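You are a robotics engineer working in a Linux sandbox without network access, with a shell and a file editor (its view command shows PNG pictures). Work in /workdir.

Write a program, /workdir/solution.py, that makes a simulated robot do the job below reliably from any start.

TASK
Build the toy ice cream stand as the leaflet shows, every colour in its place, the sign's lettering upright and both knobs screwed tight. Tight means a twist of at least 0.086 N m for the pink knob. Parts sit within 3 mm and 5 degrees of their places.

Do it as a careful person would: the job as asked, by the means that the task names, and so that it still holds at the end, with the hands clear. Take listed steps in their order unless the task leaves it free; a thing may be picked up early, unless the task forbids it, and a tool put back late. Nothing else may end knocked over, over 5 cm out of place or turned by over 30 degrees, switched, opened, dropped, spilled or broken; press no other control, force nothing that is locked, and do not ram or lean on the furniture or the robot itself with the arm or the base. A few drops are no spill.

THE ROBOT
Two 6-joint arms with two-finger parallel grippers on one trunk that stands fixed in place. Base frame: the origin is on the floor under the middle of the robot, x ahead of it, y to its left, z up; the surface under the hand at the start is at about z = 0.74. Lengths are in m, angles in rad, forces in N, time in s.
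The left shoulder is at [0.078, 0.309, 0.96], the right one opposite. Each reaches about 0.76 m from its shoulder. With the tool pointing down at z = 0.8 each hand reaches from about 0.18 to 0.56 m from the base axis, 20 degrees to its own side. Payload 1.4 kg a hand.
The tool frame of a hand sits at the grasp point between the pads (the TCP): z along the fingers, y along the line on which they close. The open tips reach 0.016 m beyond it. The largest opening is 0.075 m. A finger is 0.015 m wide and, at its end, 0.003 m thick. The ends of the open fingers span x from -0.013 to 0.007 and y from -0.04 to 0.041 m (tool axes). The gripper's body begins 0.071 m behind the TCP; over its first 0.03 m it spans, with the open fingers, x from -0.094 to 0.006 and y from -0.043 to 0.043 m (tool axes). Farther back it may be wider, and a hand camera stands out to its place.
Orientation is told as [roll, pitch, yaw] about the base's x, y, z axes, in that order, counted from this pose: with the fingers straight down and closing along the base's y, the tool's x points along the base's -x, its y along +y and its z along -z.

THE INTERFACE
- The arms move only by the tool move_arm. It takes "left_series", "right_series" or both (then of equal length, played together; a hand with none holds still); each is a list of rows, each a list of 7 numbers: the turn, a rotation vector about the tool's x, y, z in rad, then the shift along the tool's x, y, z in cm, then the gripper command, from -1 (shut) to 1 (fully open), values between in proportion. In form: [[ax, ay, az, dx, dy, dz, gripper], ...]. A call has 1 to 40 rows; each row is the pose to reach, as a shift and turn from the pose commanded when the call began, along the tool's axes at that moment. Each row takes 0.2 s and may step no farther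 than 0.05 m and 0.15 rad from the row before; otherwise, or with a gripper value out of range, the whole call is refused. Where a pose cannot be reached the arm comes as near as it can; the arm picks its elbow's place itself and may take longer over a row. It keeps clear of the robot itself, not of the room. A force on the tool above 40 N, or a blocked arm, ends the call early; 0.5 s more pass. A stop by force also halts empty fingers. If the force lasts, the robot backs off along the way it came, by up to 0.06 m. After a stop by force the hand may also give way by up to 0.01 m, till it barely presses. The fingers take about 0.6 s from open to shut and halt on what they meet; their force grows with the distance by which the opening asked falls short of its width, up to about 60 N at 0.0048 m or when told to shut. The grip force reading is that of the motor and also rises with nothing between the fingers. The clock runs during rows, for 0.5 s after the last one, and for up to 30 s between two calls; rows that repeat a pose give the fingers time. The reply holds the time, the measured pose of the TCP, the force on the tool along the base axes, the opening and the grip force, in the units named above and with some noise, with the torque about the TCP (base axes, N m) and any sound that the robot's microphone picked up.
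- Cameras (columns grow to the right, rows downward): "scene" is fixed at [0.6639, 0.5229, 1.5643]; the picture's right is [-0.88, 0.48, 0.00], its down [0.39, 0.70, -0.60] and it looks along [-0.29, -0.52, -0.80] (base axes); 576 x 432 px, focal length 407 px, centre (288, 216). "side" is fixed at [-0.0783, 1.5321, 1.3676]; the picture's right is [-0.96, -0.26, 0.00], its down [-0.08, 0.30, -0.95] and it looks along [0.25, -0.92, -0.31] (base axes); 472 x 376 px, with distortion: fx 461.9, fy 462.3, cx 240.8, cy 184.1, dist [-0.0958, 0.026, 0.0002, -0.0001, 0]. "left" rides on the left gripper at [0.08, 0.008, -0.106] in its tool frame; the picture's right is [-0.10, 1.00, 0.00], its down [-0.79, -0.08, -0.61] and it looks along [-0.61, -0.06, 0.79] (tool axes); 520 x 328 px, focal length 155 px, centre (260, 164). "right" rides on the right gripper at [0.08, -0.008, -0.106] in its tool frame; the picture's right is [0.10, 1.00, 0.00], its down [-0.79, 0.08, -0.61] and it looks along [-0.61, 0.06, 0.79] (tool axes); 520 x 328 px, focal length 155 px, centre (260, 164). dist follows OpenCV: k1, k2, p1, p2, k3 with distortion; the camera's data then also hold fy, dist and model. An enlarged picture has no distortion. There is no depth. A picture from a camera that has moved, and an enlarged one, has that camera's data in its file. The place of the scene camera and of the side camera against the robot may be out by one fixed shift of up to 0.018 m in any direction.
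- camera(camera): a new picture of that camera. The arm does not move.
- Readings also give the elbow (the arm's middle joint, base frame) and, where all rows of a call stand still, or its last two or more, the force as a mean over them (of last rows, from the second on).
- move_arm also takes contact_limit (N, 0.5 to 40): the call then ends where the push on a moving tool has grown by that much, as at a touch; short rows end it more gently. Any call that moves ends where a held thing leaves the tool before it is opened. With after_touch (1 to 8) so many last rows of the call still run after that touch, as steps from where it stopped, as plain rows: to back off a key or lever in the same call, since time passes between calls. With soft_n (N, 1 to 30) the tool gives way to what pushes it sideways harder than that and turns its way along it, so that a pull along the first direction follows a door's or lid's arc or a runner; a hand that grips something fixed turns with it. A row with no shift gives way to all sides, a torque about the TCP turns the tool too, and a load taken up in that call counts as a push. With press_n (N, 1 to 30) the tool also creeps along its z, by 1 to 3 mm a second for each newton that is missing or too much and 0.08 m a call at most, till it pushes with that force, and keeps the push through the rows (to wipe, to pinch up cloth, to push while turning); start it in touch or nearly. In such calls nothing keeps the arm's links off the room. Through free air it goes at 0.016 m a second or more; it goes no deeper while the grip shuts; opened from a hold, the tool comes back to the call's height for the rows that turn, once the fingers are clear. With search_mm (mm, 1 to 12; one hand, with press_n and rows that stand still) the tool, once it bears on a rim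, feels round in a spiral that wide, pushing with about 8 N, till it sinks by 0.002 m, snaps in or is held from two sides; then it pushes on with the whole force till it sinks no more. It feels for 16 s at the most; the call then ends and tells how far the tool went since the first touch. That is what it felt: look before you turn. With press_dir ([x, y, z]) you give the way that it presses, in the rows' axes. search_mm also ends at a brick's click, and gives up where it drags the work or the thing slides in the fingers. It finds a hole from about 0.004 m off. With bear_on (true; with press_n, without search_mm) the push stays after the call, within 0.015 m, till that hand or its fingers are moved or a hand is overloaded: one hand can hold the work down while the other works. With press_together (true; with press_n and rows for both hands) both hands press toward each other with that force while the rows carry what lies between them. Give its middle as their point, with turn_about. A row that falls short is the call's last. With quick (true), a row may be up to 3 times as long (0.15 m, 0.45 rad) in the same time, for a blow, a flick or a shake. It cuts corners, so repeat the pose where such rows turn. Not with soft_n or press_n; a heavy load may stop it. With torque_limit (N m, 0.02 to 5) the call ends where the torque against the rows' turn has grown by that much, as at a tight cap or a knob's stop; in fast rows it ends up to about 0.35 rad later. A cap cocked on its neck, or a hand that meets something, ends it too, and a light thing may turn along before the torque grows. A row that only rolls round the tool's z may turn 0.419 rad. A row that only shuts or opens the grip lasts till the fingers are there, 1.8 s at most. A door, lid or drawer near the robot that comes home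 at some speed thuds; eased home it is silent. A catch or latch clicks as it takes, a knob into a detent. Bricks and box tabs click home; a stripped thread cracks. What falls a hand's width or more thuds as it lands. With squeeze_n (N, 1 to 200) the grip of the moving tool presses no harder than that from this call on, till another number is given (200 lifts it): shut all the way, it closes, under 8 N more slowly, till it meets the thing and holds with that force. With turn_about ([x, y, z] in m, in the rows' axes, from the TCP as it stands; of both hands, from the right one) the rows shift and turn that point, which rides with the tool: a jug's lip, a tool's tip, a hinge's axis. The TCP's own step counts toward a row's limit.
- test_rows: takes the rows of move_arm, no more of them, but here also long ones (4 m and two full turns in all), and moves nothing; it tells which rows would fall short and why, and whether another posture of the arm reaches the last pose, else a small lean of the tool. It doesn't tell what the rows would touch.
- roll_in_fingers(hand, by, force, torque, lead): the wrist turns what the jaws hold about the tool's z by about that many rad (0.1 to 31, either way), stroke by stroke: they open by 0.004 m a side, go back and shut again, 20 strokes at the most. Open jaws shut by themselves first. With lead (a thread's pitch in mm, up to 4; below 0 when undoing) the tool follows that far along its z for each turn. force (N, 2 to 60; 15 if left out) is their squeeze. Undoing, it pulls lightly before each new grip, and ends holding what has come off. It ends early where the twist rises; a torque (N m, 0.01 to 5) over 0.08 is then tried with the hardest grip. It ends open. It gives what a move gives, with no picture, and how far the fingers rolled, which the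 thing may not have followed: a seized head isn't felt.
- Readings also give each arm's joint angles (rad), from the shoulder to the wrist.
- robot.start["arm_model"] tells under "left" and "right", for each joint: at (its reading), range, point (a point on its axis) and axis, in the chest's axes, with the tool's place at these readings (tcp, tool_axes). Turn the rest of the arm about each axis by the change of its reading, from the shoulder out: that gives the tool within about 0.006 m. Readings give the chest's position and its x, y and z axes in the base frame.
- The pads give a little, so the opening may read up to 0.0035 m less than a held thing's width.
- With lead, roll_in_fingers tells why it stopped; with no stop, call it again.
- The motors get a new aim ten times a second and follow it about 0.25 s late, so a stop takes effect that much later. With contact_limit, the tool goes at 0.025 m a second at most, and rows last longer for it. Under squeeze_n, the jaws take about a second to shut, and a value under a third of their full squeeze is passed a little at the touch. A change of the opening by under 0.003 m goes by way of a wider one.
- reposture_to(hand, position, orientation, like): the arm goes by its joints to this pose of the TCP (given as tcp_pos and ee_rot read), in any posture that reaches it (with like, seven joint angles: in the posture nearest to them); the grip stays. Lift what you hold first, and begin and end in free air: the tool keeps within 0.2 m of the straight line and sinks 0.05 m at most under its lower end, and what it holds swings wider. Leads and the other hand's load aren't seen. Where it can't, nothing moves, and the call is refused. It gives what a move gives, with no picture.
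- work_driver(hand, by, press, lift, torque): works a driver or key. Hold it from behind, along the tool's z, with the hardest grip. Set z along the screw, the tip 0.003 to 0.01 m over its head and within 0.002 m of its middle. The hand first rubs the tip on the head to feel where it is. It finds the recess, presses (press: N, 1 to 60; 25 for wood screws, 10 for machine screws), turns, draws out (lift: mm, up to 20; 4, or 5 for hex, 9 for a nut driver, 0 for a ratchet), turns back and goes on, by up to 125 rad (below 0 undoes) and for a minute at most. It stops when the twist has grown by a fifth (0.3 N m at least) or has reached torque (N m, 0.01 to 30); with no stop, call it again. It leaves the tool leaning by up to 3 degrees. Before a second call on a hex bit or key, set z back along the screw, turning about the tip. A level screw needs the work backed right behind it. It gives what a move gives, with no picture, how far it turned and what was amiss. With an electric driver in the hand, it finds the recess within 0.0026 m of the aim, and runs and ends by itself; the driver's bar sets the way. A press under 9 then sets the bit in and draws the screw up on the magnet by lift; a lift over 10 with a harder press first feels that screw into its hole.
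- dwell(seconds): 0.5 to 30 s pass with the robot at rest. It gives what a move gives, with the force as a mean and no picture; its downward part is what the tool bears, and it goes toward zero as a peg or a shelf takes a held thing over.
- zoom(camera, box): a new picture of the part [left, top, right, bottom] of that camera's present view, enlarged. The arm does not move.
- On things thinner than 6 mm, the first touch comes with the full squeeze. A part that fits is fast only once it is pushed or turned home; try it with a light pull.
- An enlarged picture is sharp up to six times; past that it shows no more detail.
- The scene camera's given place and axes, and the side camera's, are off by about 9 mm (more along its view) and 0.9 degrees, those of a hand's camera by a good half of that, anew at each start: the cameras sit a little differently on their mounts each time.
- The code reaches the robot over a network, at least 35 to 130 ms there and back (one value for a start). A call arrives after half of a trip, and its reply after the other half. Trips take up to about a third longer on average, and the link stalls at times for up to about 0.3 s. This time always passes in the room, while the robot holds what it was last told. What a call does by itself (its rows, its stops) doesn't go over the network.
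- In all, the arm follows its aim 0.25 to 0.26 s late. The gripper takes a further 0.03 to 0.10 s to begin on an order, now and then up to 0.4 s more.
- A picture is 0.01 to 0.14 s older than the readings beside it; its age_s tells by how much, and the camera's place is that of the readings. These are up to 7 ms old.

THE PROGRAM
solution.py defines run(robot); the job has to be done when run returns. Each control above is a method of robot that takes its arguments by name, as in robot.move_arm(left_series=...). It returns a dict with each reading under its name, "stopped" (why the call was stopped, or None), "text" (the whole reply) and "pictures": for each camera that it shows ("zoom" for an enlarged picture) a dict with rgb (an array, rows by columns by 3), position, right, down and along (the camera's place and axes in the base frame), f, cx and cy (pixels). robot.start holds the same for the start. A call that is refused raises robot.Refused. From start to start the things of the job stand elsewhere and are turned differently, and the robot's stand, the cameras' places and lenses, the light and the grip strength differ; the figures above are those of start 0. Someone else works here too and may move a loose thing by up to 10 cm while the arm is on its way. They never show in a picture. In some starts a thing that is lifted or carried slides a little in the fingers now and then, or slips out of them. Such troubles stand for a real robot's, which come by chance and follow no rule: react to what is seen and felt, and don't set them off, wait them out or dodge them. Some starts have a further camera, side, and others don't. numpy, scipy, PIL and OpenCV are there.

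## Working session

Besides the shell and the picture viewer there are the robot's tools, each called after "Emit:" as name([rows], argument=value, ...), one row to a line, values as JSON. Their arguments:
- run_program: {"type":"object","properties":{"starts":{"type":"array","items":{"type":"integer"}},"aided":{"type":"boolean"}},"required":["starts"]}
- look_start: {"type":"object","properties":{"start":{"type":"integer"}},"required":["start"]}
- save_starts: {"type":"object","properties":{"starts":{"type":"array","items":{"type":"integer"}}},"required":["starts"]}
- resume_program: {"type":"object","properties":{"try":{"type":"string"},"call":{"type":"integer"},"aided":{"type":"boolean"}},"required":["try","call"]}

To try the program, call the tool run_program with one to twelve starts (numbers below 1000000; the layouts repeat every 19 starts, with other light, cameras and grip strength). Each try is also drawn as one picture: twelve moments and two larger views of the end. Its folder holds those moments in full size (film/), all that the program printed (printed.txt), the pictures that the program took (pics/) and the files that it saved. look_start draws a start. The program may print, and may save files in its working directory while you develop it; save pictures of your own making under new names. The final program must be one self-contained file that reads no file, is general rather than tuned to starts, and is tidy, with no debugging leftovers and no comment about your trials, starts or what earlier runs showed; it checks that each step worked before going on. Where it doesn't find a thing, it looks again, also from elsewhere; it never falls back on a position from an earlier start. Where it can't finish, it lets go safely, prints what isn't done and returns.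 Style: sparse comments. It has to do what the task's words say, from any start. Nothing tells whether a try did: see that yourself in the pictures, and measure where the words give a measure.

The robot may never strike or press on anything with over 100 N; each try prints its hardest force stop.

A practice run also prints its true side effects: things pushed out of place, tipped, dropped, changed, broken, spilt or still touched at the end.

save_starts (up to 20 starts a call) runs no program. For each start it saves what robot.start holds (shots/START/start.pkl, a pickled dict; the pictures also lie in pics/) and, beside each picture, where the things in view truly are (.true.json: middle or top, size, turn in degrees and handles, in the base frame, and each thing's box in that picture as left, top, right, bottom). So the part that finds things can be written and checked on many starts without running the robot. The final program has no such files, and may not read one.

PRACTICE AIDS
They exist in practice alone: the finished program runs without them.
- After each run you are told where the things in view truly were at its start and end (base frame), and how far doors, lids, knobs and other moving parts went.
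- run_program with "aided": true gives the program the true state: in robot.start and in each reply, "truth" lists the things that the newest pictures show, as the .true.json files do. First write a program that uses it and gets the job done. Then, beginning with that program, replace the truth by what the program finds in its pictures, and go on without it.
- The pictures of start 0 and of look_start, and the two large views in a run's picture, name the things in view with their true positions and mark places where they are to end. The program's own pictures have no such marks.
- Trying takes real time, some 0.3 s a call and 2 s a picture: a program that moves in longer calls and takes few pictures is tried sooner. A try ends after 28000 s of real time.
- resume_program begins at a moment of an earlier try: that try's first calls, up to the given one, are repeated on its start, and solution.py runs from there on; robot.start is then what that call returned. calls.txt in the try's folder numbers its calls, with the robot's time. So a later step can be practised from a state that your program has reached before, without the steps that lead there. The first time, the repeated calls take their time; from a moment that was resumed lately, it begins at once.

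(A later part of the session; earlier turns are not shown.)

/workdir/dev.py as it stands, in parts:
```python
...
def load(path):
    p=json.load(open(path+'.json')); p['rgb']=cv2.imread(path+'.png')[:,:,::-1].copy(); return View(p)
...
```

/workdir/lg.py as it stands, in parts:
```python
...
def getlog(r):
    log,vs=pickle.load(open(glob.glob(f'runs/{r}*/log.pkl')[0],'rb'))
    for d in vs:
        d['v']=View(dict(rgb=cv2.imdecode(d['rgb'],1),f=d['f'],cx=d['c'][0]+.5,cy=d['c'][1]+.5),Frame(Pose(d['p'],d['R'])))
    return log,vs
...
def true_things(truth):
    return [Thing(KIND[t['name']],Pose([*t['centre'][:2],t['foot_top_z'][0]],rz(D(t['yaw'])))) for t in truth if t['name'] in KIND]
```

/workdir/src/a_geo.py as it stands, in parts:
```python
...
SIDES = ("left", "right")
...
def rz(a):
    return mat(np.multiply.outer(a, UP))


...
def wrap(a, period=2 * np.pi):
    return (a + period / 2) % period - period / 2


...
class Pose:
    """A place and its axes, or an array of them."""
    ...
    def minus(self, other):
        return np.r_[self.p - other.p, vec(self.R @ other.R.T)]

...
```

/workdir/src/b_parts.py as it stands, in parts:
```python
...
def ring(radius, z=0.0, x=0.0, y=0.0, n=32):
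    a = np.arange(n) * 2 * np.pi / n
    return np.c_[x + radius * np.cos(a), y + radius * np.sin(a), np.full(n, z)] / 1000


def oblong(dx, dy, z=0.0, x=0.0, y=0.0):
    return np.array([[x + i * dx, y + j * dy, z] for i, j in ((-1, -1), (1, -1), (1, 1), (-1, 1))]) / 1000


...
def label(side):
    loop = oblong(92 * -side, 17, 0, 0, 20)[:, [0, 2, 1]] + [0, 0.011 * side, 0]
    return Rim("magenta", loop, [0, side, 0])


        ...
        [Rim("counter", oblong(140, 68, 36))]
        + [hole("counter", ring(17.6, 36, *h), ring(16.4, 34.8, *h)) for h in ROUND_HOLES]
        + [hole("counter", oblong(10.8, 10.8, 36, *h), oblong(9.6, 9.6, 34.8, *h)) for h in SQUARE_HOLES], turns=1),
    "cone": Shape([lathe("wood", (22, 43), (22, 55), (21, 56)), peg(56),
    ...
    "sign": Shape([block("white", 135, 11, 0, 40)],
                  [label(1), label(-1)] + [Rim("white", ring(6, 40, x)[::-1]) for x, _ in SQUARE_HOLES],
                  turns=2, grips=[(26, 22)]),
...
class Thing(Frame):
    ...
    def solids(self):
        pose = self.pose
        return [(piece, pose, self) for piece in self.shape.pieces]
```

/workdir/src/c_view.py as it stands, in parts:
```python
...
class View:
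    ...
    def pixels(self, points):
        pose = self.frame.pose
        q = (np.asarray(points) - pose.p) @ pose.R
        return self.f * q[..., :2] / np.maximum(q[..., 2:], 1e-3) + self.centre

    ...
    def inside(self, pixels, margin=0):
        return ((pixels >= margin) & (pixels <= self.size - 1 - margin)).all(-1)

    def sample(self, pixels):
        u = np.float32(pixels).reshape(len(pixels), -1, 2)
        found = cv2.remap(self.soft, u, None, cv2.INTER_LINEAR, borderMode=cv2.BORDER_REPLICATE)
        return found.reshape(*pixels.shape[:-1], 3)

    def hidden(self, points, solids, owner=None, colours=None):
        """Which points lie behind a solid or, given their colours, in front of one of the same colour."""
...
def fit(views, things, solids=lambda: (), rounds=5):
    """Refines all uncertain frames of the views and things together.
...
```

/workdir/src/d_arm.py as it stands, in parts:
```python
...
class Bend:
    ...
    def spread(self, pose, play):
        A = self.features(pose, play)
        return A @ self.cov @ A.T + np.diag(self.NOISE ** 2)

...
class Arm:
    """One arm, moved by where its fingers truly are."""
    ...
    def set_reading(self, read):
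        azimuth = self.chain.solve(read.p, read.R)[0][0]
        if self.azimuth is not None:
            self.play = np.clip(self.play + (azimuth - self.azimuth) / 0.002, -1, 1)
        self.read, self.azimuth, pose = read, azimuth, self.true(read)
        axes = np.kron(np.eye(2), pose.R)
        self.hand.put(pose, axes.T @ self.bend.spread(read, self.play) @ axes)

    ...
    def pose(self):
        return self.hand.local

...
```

View /workdir/v/a.png

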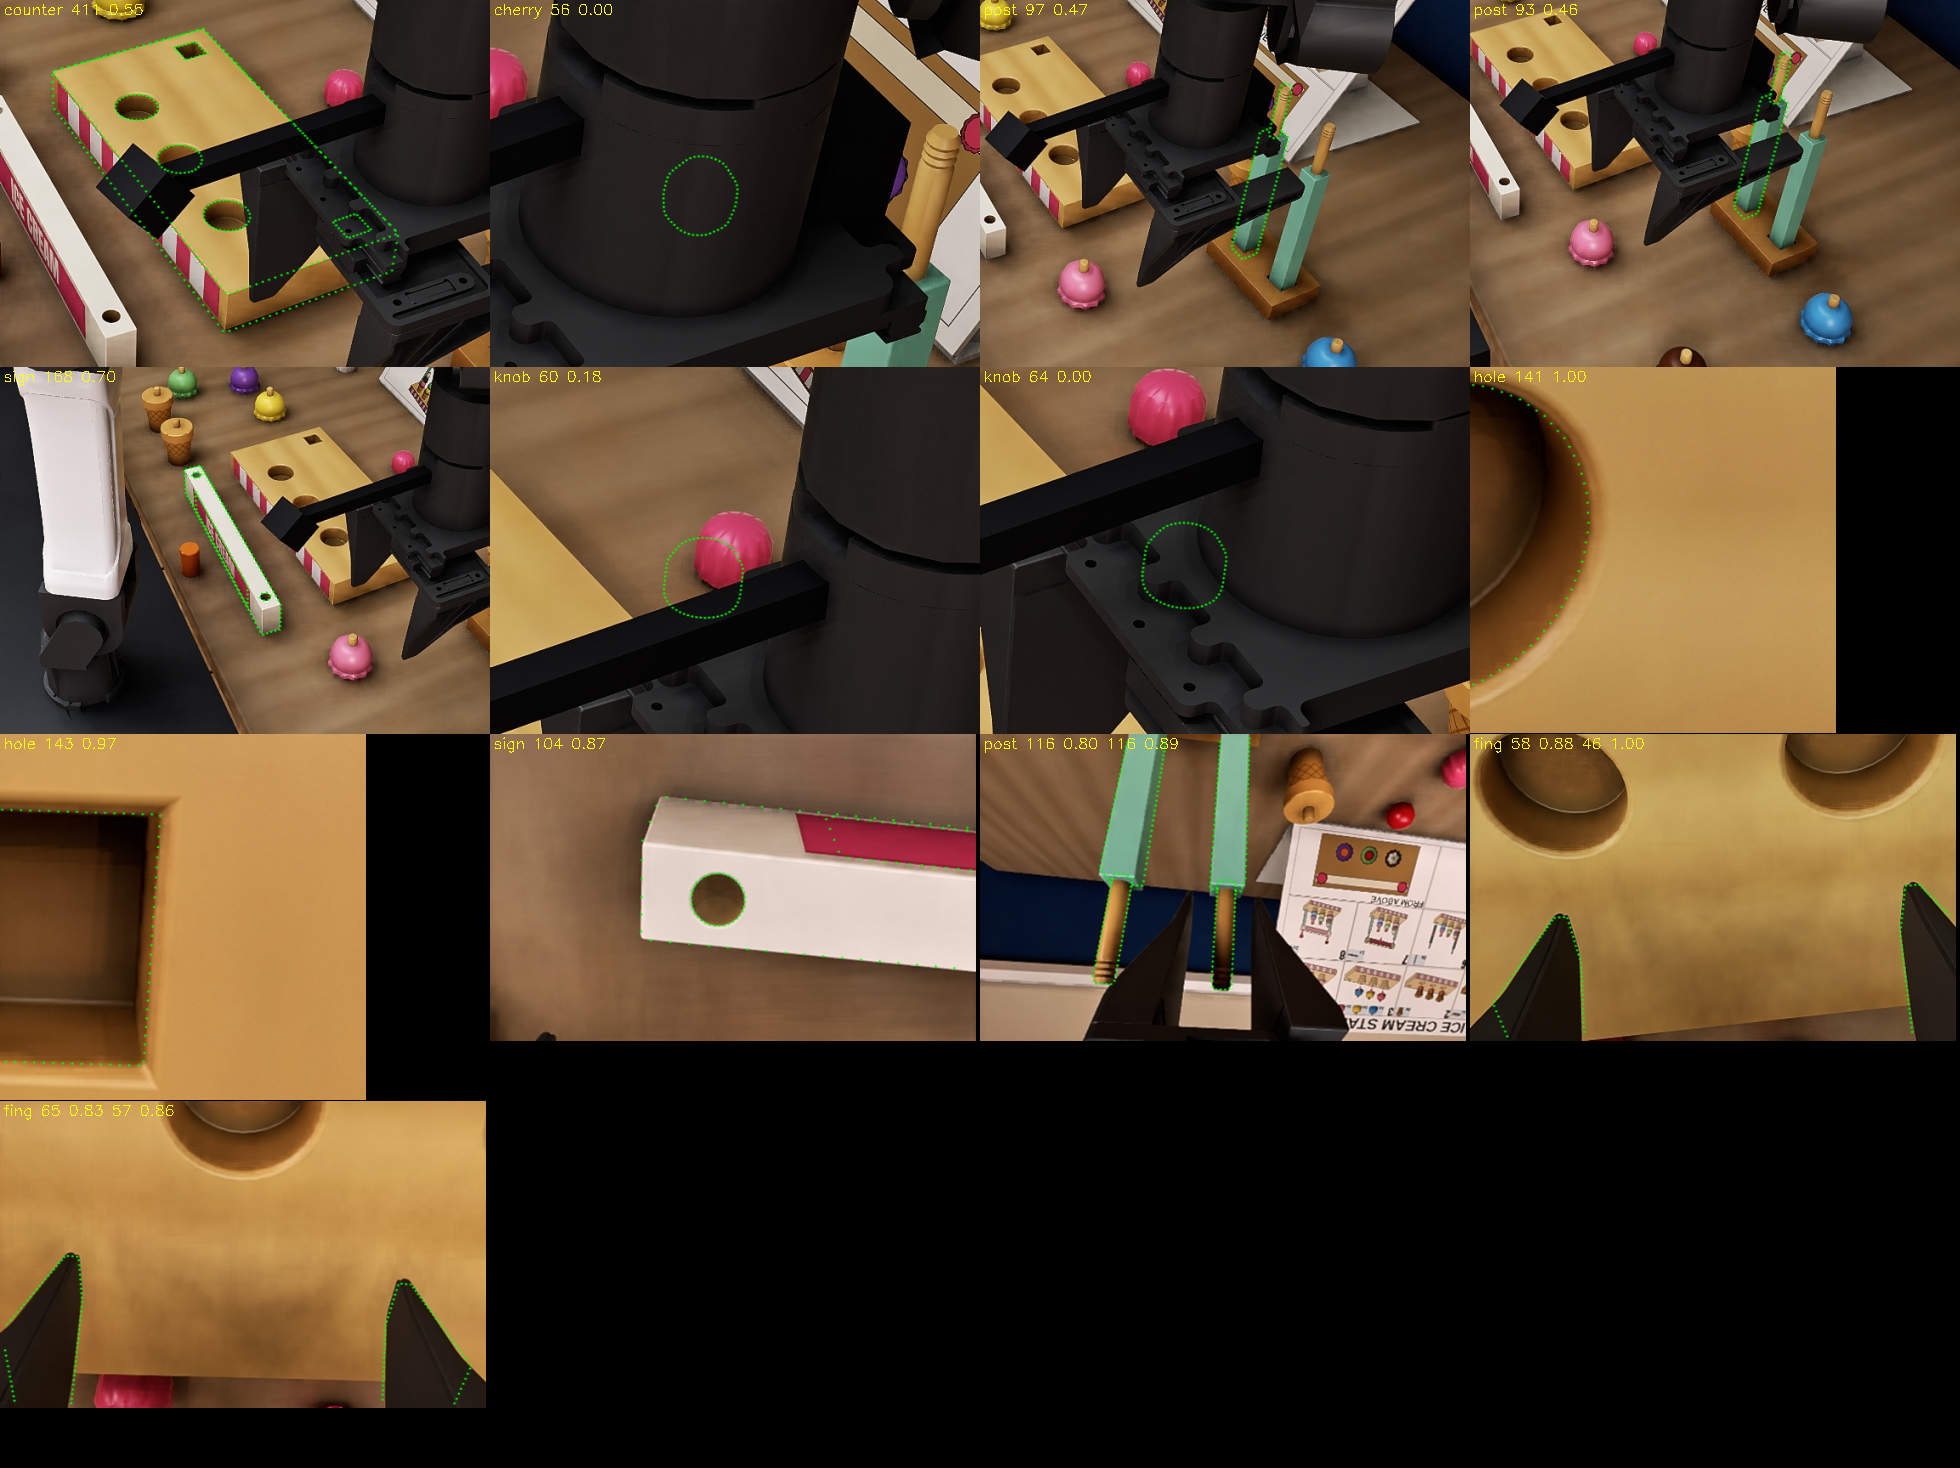

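```bash
cd /workdir; python3 - <<'E'
s=open('src/b_parts.py').read()
s=s.replace('oblong(92 * -side, 17, 0, 0, 20)','oblong(100 * -side, 18, 0, 0, 20)').replace('oblong(10.8, 10.8, 36, *h), oblong(9.6, 9.6, 34.8, *h)','oblong(11.2, 11.2, 36, *h), oblong(9.7, 9.7, 34.5, *h)').replace('ring(17.6, 36, *h), ring(16.4, 34.8, *h)','ring(18, 36, *h), ring(16.5, 34.5, *h)').replace('ring(6, 40, x)','ring(5.9, 40, x)')
open('src/b_parts.py','w').write(s)
E
cat > e13.py <<'E'
exec(open('lg.py').read())
from scipy.optimize import least_squares
log,vs=getlog('011_start0'); T=true_things(vs[0]['truth']); C=T[0]
v=[d['v'] for d in vs if d['name']=='counter' and d['cam']=='scene'][0]; v.frame.cov=spread(.012,.012,.02,.014,.014,.014); fit([v],[C],rounds=7)
w=[d['v'] for d in vs if d['name']=='leaflet'][0]; w.frame=v.frame
u=np.array([[95,14],[259,100],[340,335],[142,313]])/.85
def corners(x):
    a,b,yaw,W,L,t=x; return Pose([a,b,.746],rz(yaw))(np.array([[L*np.sin(t),-W/2,L*np.cos(t)],[0,-W/2,0],[0,W/2,0],[L*np.sin(t),W/2,L*np.cos(t)]]))
r=least_squares(lambda x:(w.pixels(corners(x))-u).ravel(),[.65,0,0,.38,.27,.6]); print(r.x,r.fun)
log,vs9=getlog('009'); h=vs9[12]['v']
u=(np.array([[145,1222],[304,1226],[293,1290],[155,1287],[150,1200],[304,1205]])-[0,1101])/.85
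def cs(x):
    a,b,yaw,X,Y,H=x; return Pose([a,b,.74],rz(yaw))(np.array([[-X,-Y,H],[-X,Y,H],[X,Y,H],[X,-Y,H],[-X,-Y,0],[-X,Y,0]]))
r=least_squares(lambda x:(h.pixels(cs(x))-u).ravel(),[.51,-.336,0,.025,.05,.02]); print(r.x,r.fun)
# colour statistics after balancing on the counter
from collections import defaultdict
S=defaultdict(list); G=[]
for n in range(10):
    log,vs=getlog(f'011_start{n}'); st=pickle.load(open(f'shots/{n}/start.pkl','rb'))
    class R: start=st
    arms={s:Arm(R,s) for s in SIDES}
    for i,d in enumerate(vs):
        if d['name']!='counter': continue
        T=true_things(vs[0]['truth']); C=[t for t in T if t.kind=='counter'][0]; v=d['v']; v.frame.cov=spread(.012,.012,.02,.02,.02,.02); p0=v.frame.pose
        for s,a in arms.items(): a.set_reading(Pose(*d['arms'][s][:2]))
        v.screens=[x for s,a in arms.items() for x in a.solids(s==d['cam'])]; sol=[s for t in T for s in t.solids()]
        r=list(fit([v],[C],lambda:sol,rounds=7).values())[0]
        pts=C.pose(np.array([[x,y,.0365] for x in np.linspace(-.1,.1,15) for y in(.0,.02,.05)])); pts=pts[~v.hidden(pts,sol+v.screens)]
        c=np.median(v.sample(v.pixels(pts)),0) if len(pts) else np.ones(3); G.append(c)
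        if r[1]<.7: print(n,d['cam'],'%d %.2f'%r,np.round(v.frame.pose.minus(p0)*1000),c)
        if r[1]<.6: continue
        g=np.array([1,.79,.42])/(c/c[0]); g/=g[1]**.5*g[0]**.25*g[2]**.25
        same=[v]+([e['v'] for e in vs if e['name']=='tile'] if d['cam']=='scene' else [vs[i-1]['v']] if d['cam'] in SIDES else [])
        for w in same[1:]:
            w.frame=v.frame
            for t in T:
                for p in t.shape.pieces[:1] if t.kind!='post' else t.shape.pieces:
                    q=t.pose(p.centre+p.half*np.random.uniform(-1,1,(60,3))*(.45 if t.kind not in('sign',) else [1,.2,0])+([0,0,.0205] if t.kind=='sign' else 0)); u=w.pixels(q)
                    ok=w.inside(u)&~w.hidden(q,[s for s in sol if s[2] is not t]+v.screens)
                    if ok.sum()>10: x=w.sample(u[ok]); S[t.kind+p.colour].append((x,x*g))
G=np.array(G); print(np.percentile(G/G[:,:1],[0,10,50,90,100],axis=0))
for k,l in S.items():
    out=''
    for j in(0,1):
        x=np.vstack([a[j] for a in l]); hsv=cv2.cvtColor(np.float32(x/255)[None],cv2.COLOR_RGB2HSV)[0]; h0=np.median(wrap(hsv[:,0],360)); hsv[:,0]=wrap(hsv[:,0]-h0,360)+h0
        p=np.percentile(hsv,[5,50,95],axis=0); out+=' | h %4.0f %4.0f %4.0f s %.2f %.2f %.2f v %.2f %.2f %.2f'%tuple(p.T.ravel())
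    print('%-14s'%k,out)
E
time python3 e13.py
```

```text
[ 0.6412  0.0182 -0.0906  0.4205  0.2977  0.5276] [-0.1659 -0.2406  0.3212  0.2007 -0.3522 -0.3396  0.1895  0.2992]
[ 0.5124 -0.3353  0.0808  0.0298  0.0505  0.0206] [-2.6026 -0.1893  1.2452  2.3072 -1.4795  0.3779  6.1237 -2.3735 -2.3506 -0.6932 -0.1588  0.1524]
1 left 414 0.19 [ 3. 12. 84. 66. 45. 19.] [1. 1. 1.]
4 scene 407 0.36 [-5. 11.  3. -4. -3. -6.] [1. 1. 1.]
7 side 165 0.68 [-13.  14.  15.  12.  -4.  12.] [1. 1. 1.]
8 side 264 0.68 [-22.   0.   3.  -4.  -8.   2.] [1. 1. 1.]
9 scene 412 0.69 [ 7. 18.  4.  2. -5.  3.] [1. 1. 1.]
[[1. 1. 1.]
 [1. 1. 1.]
 [1. 1. 1.]
 [1. 1. 1.]
 [1. 1. 1.]]
countercounter  | h   32   39   43 s 0.35 0.55 0.80 v 0.28 0.79 0.95 | h   27   33   36 s 0.73 0.81 0.92 v 0.40 1.11 1.33
pinkpink        | h  -23  -14   26 s 0.30 0.47 0.61 v 0.54 0.79 0.98 | h    9   14   26 s 0.66 0.73 0.82 v 0.76 1.10 1.37
brownbrown      | h   11   17   34 s 0.32 0.66 0.92 v 0.14 0.29 0.65 | h   12   20   32 s 0.71 0.86 0.97 v 0.20 0.41 0.91
conewood        | h   29   34   39 s 0.52 0.66 0.80 v 0.39 0.70 0.87 | h   26   29   33 s 0.80 0.86 0.92 v 0.55 0.98 1.21
cherryred       | h   -3   -1    1 s 0.60 0.90 0.97 v 0.33 0.57 0.86 | h    1    2   10 s 0.82 0.95 0.99 v 0.45 0.80 1.21
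toffeeorange    | h   14   21   28 s 0.52 0.93 0.99 v 0.30 0.59 0.95 | h   12   17   26 s 0.80 0.97 0.99 v 0.42 0.83 1.33
postmint        | h   87  134  152 s 0.26 0.34 0.58 v 0.16 0.44 0.69 | h   59   74   87 s 0.54 0.60 0.80 v 0.19 0.49 0.76
postpeg         | h   28   33   40 s 0.48 0.67 0.89 v 0.27 0.59 0.83 | h   23   29   34 s 0.78 0.86 0.95 v 0.37 0.82 1.16
swirlwhite      | h   19   35   63 s 0.05 0.14 0.35 v 0.54 0.80 0.93 | h   32   36   39 s 0.60 0.64 0.73 v 0.76 1.12 1.30
greengreen      | h   51  105  118 s 0.27 0.43 0.57 v 0.41 0.70 0.86 | h   39   71   79 s 0.62 0.70 0.78 v 0.47 0.78 0.99
blueblue        | h -195 -157 -152 s 0.33 0.61 0.73 v 0.39 0.71 0.94 | h   42  128  153 s 0.31 0.40 0.57 v 0.34 0.60 0.91
signwhite       | h   20   42   99 s 0.01 0.07 0.28 v 0.30 0.92 1.00 | h   35   38   40 s 0.58 0.61 0.70 v 0.41 1.28 1.40
yellowyellow    | h   42   49   54 s 0.52 0.69 0.84 v 0.57 0.83 0.98 | h   34   39   42 s 0.80 0.87 0.93 v 0.80 1.15 1.37
purplepurple    | h  -92  -83   23 s 0.31 0.53 0.64 v 0.34 0.59 0.80 | h  -18   -6   27 s 0.47 0.55 0.76 v 0.39 0.66 1.02
real	0m30.526s
user	0m29.275s
sys	0m1.073s
```

```bash
cd /workdir; sed -i 's/pts=pts\[~v.hidden(pts,sol+v.screens)\]/pts=pts[~v.hidden(pts,[s for s in sol if s[2] is not C]+v.screens)]/; s/if r\[1\]<.7: print(/if r[1]<.7: ims.append(overlay(v,[C],sol)); print(/; s/^S=defaultdict(list)/ims=[];S=defaultdict(list)/' e13.py; echo "sheet(ims,cols=3)" >> e13.py; python3 e13.py | tail -n +3
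```

```text
1 left 414 0.19 [ 3. 12. 84. 66. 45. 19.] [191.5573 155.8887  84.1342]
4 scene 407 0.36 [-5. 11.  3. -4. -3. -6.] [204.5387 196.1597 160.0969]
7 side 165 0.68 [-13.  14.  15.  12.  -4.  12.] [213.3067 173.4667  95.7832]
8 side 264 0.68 [-22.   0.   3.  -4.  -8.   2.] [211.3702 166.9708  85.7803]
9 scene 412 0.69 [ 7. 18.  4.  2. -5.  3.] [238.5839 209.7318 151.0025]
[[1.     0.7471 0.3436]
 [1.     0.7635 0.3754]
 [1.     0.8003 0.4234]
 [1.     0.8532 0.5606]
 [1.     1.     1.    ]]
countercounter  | h   32   39   43 s 0.35 0.55 0.79 v 0.28 0.79 0.95 | h   32   39   41 s 0.52 0.57 0.79 v 0.29 0.80 1.08
pinkpink        | h  -23  -14   27 s 0.30 0.46 0.60 v 0.55 0.79 0.98 | h  -29   -7   27 s 0.31 0.49 0.68 v 0.57 0.82 1.11
brownbrown      | h   11   18   36 s 0.32 0.68 0.92 v 0.14 0.29 0.68 | h   10   18   35 s 0.33 0.71 0.93 v 0.14 0.30 0.73
conewood        | h   30   34   39 s 0.52 0.66 0.80 v 0.39 0.70 0.87 | h   29   33   38 s 0.57 0.68 0.84 v 0.41 0.71 0.97
cherryred       | h   -3   -1    1 s 0.61 0.90 0.97 v 0.33 0.57 0.86 | h   -3   -0    3 s 0.63 0.91 0.97 v 0.34 0.59 0.92
toffeeorange    | h   14   21   27 s 0.52 0.93 0.99 v 0.30 0.59 0.95 | h   14   21   28 s 0.61 0.93 0.99 v 0.32 0.62 1.07
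postmint        | h   87  134  153 s 0.26 0.34 0.58 v 0.17 0.45 0.69 | h   74  128  157 s 0.26 0.35 0.67 v 0.17 0.45 0.69
postpeg         | h   28   33   40 s 0.48 0.67 0.90 v 0.26 0.58 0.82 | h   27   33   38 s 0.49 0.68 0.92 v 0.29 0.59 0.87
swirlwhite      | h   19   35   61 s 0.05 0.15 0.34 v 0.55 0.80 0.93 | h   -4   31   40 s 0.03 0.13 0.48 v 0.57 0.80 0.96
greengreen      | h   51  105  118 s 0.27 0.42 0.57 v 0.40 0.70 0.86 | h   49   98  117 s 0.29 0.45 0.68 v 0.42 0.71 0.88
blueblue        | h -219 -157 -152 s 0.32 0.61 0.73 v 0.39 0.71 0.95 | h -306 -159 -152 s 0.29 0.59 0.72 v 0.37 0.69 0.95
signwhite       | h   21   42   97 s 0.01 0.07 0.26 v 0.35 0.92 1.00 | h -130   42  203 s 0.01 0.19 0.60 v 0.37 0.94 1.17
yellowyellow    | h   41   49   55 s 0.51 0.69 0.84 v 0.55 0.83 0.98 | h   39   48   54 s 0.55 0.70 0.88 v 0.56 0.84 1.07
purplepurple    | h  -92  -83   26 s 0.32 0.53 0.64 v 0.33 0.59 0.80 | h  -92  -79   26 s 0.31 0.52 0.64 v 0.32 0.59 0.82
```

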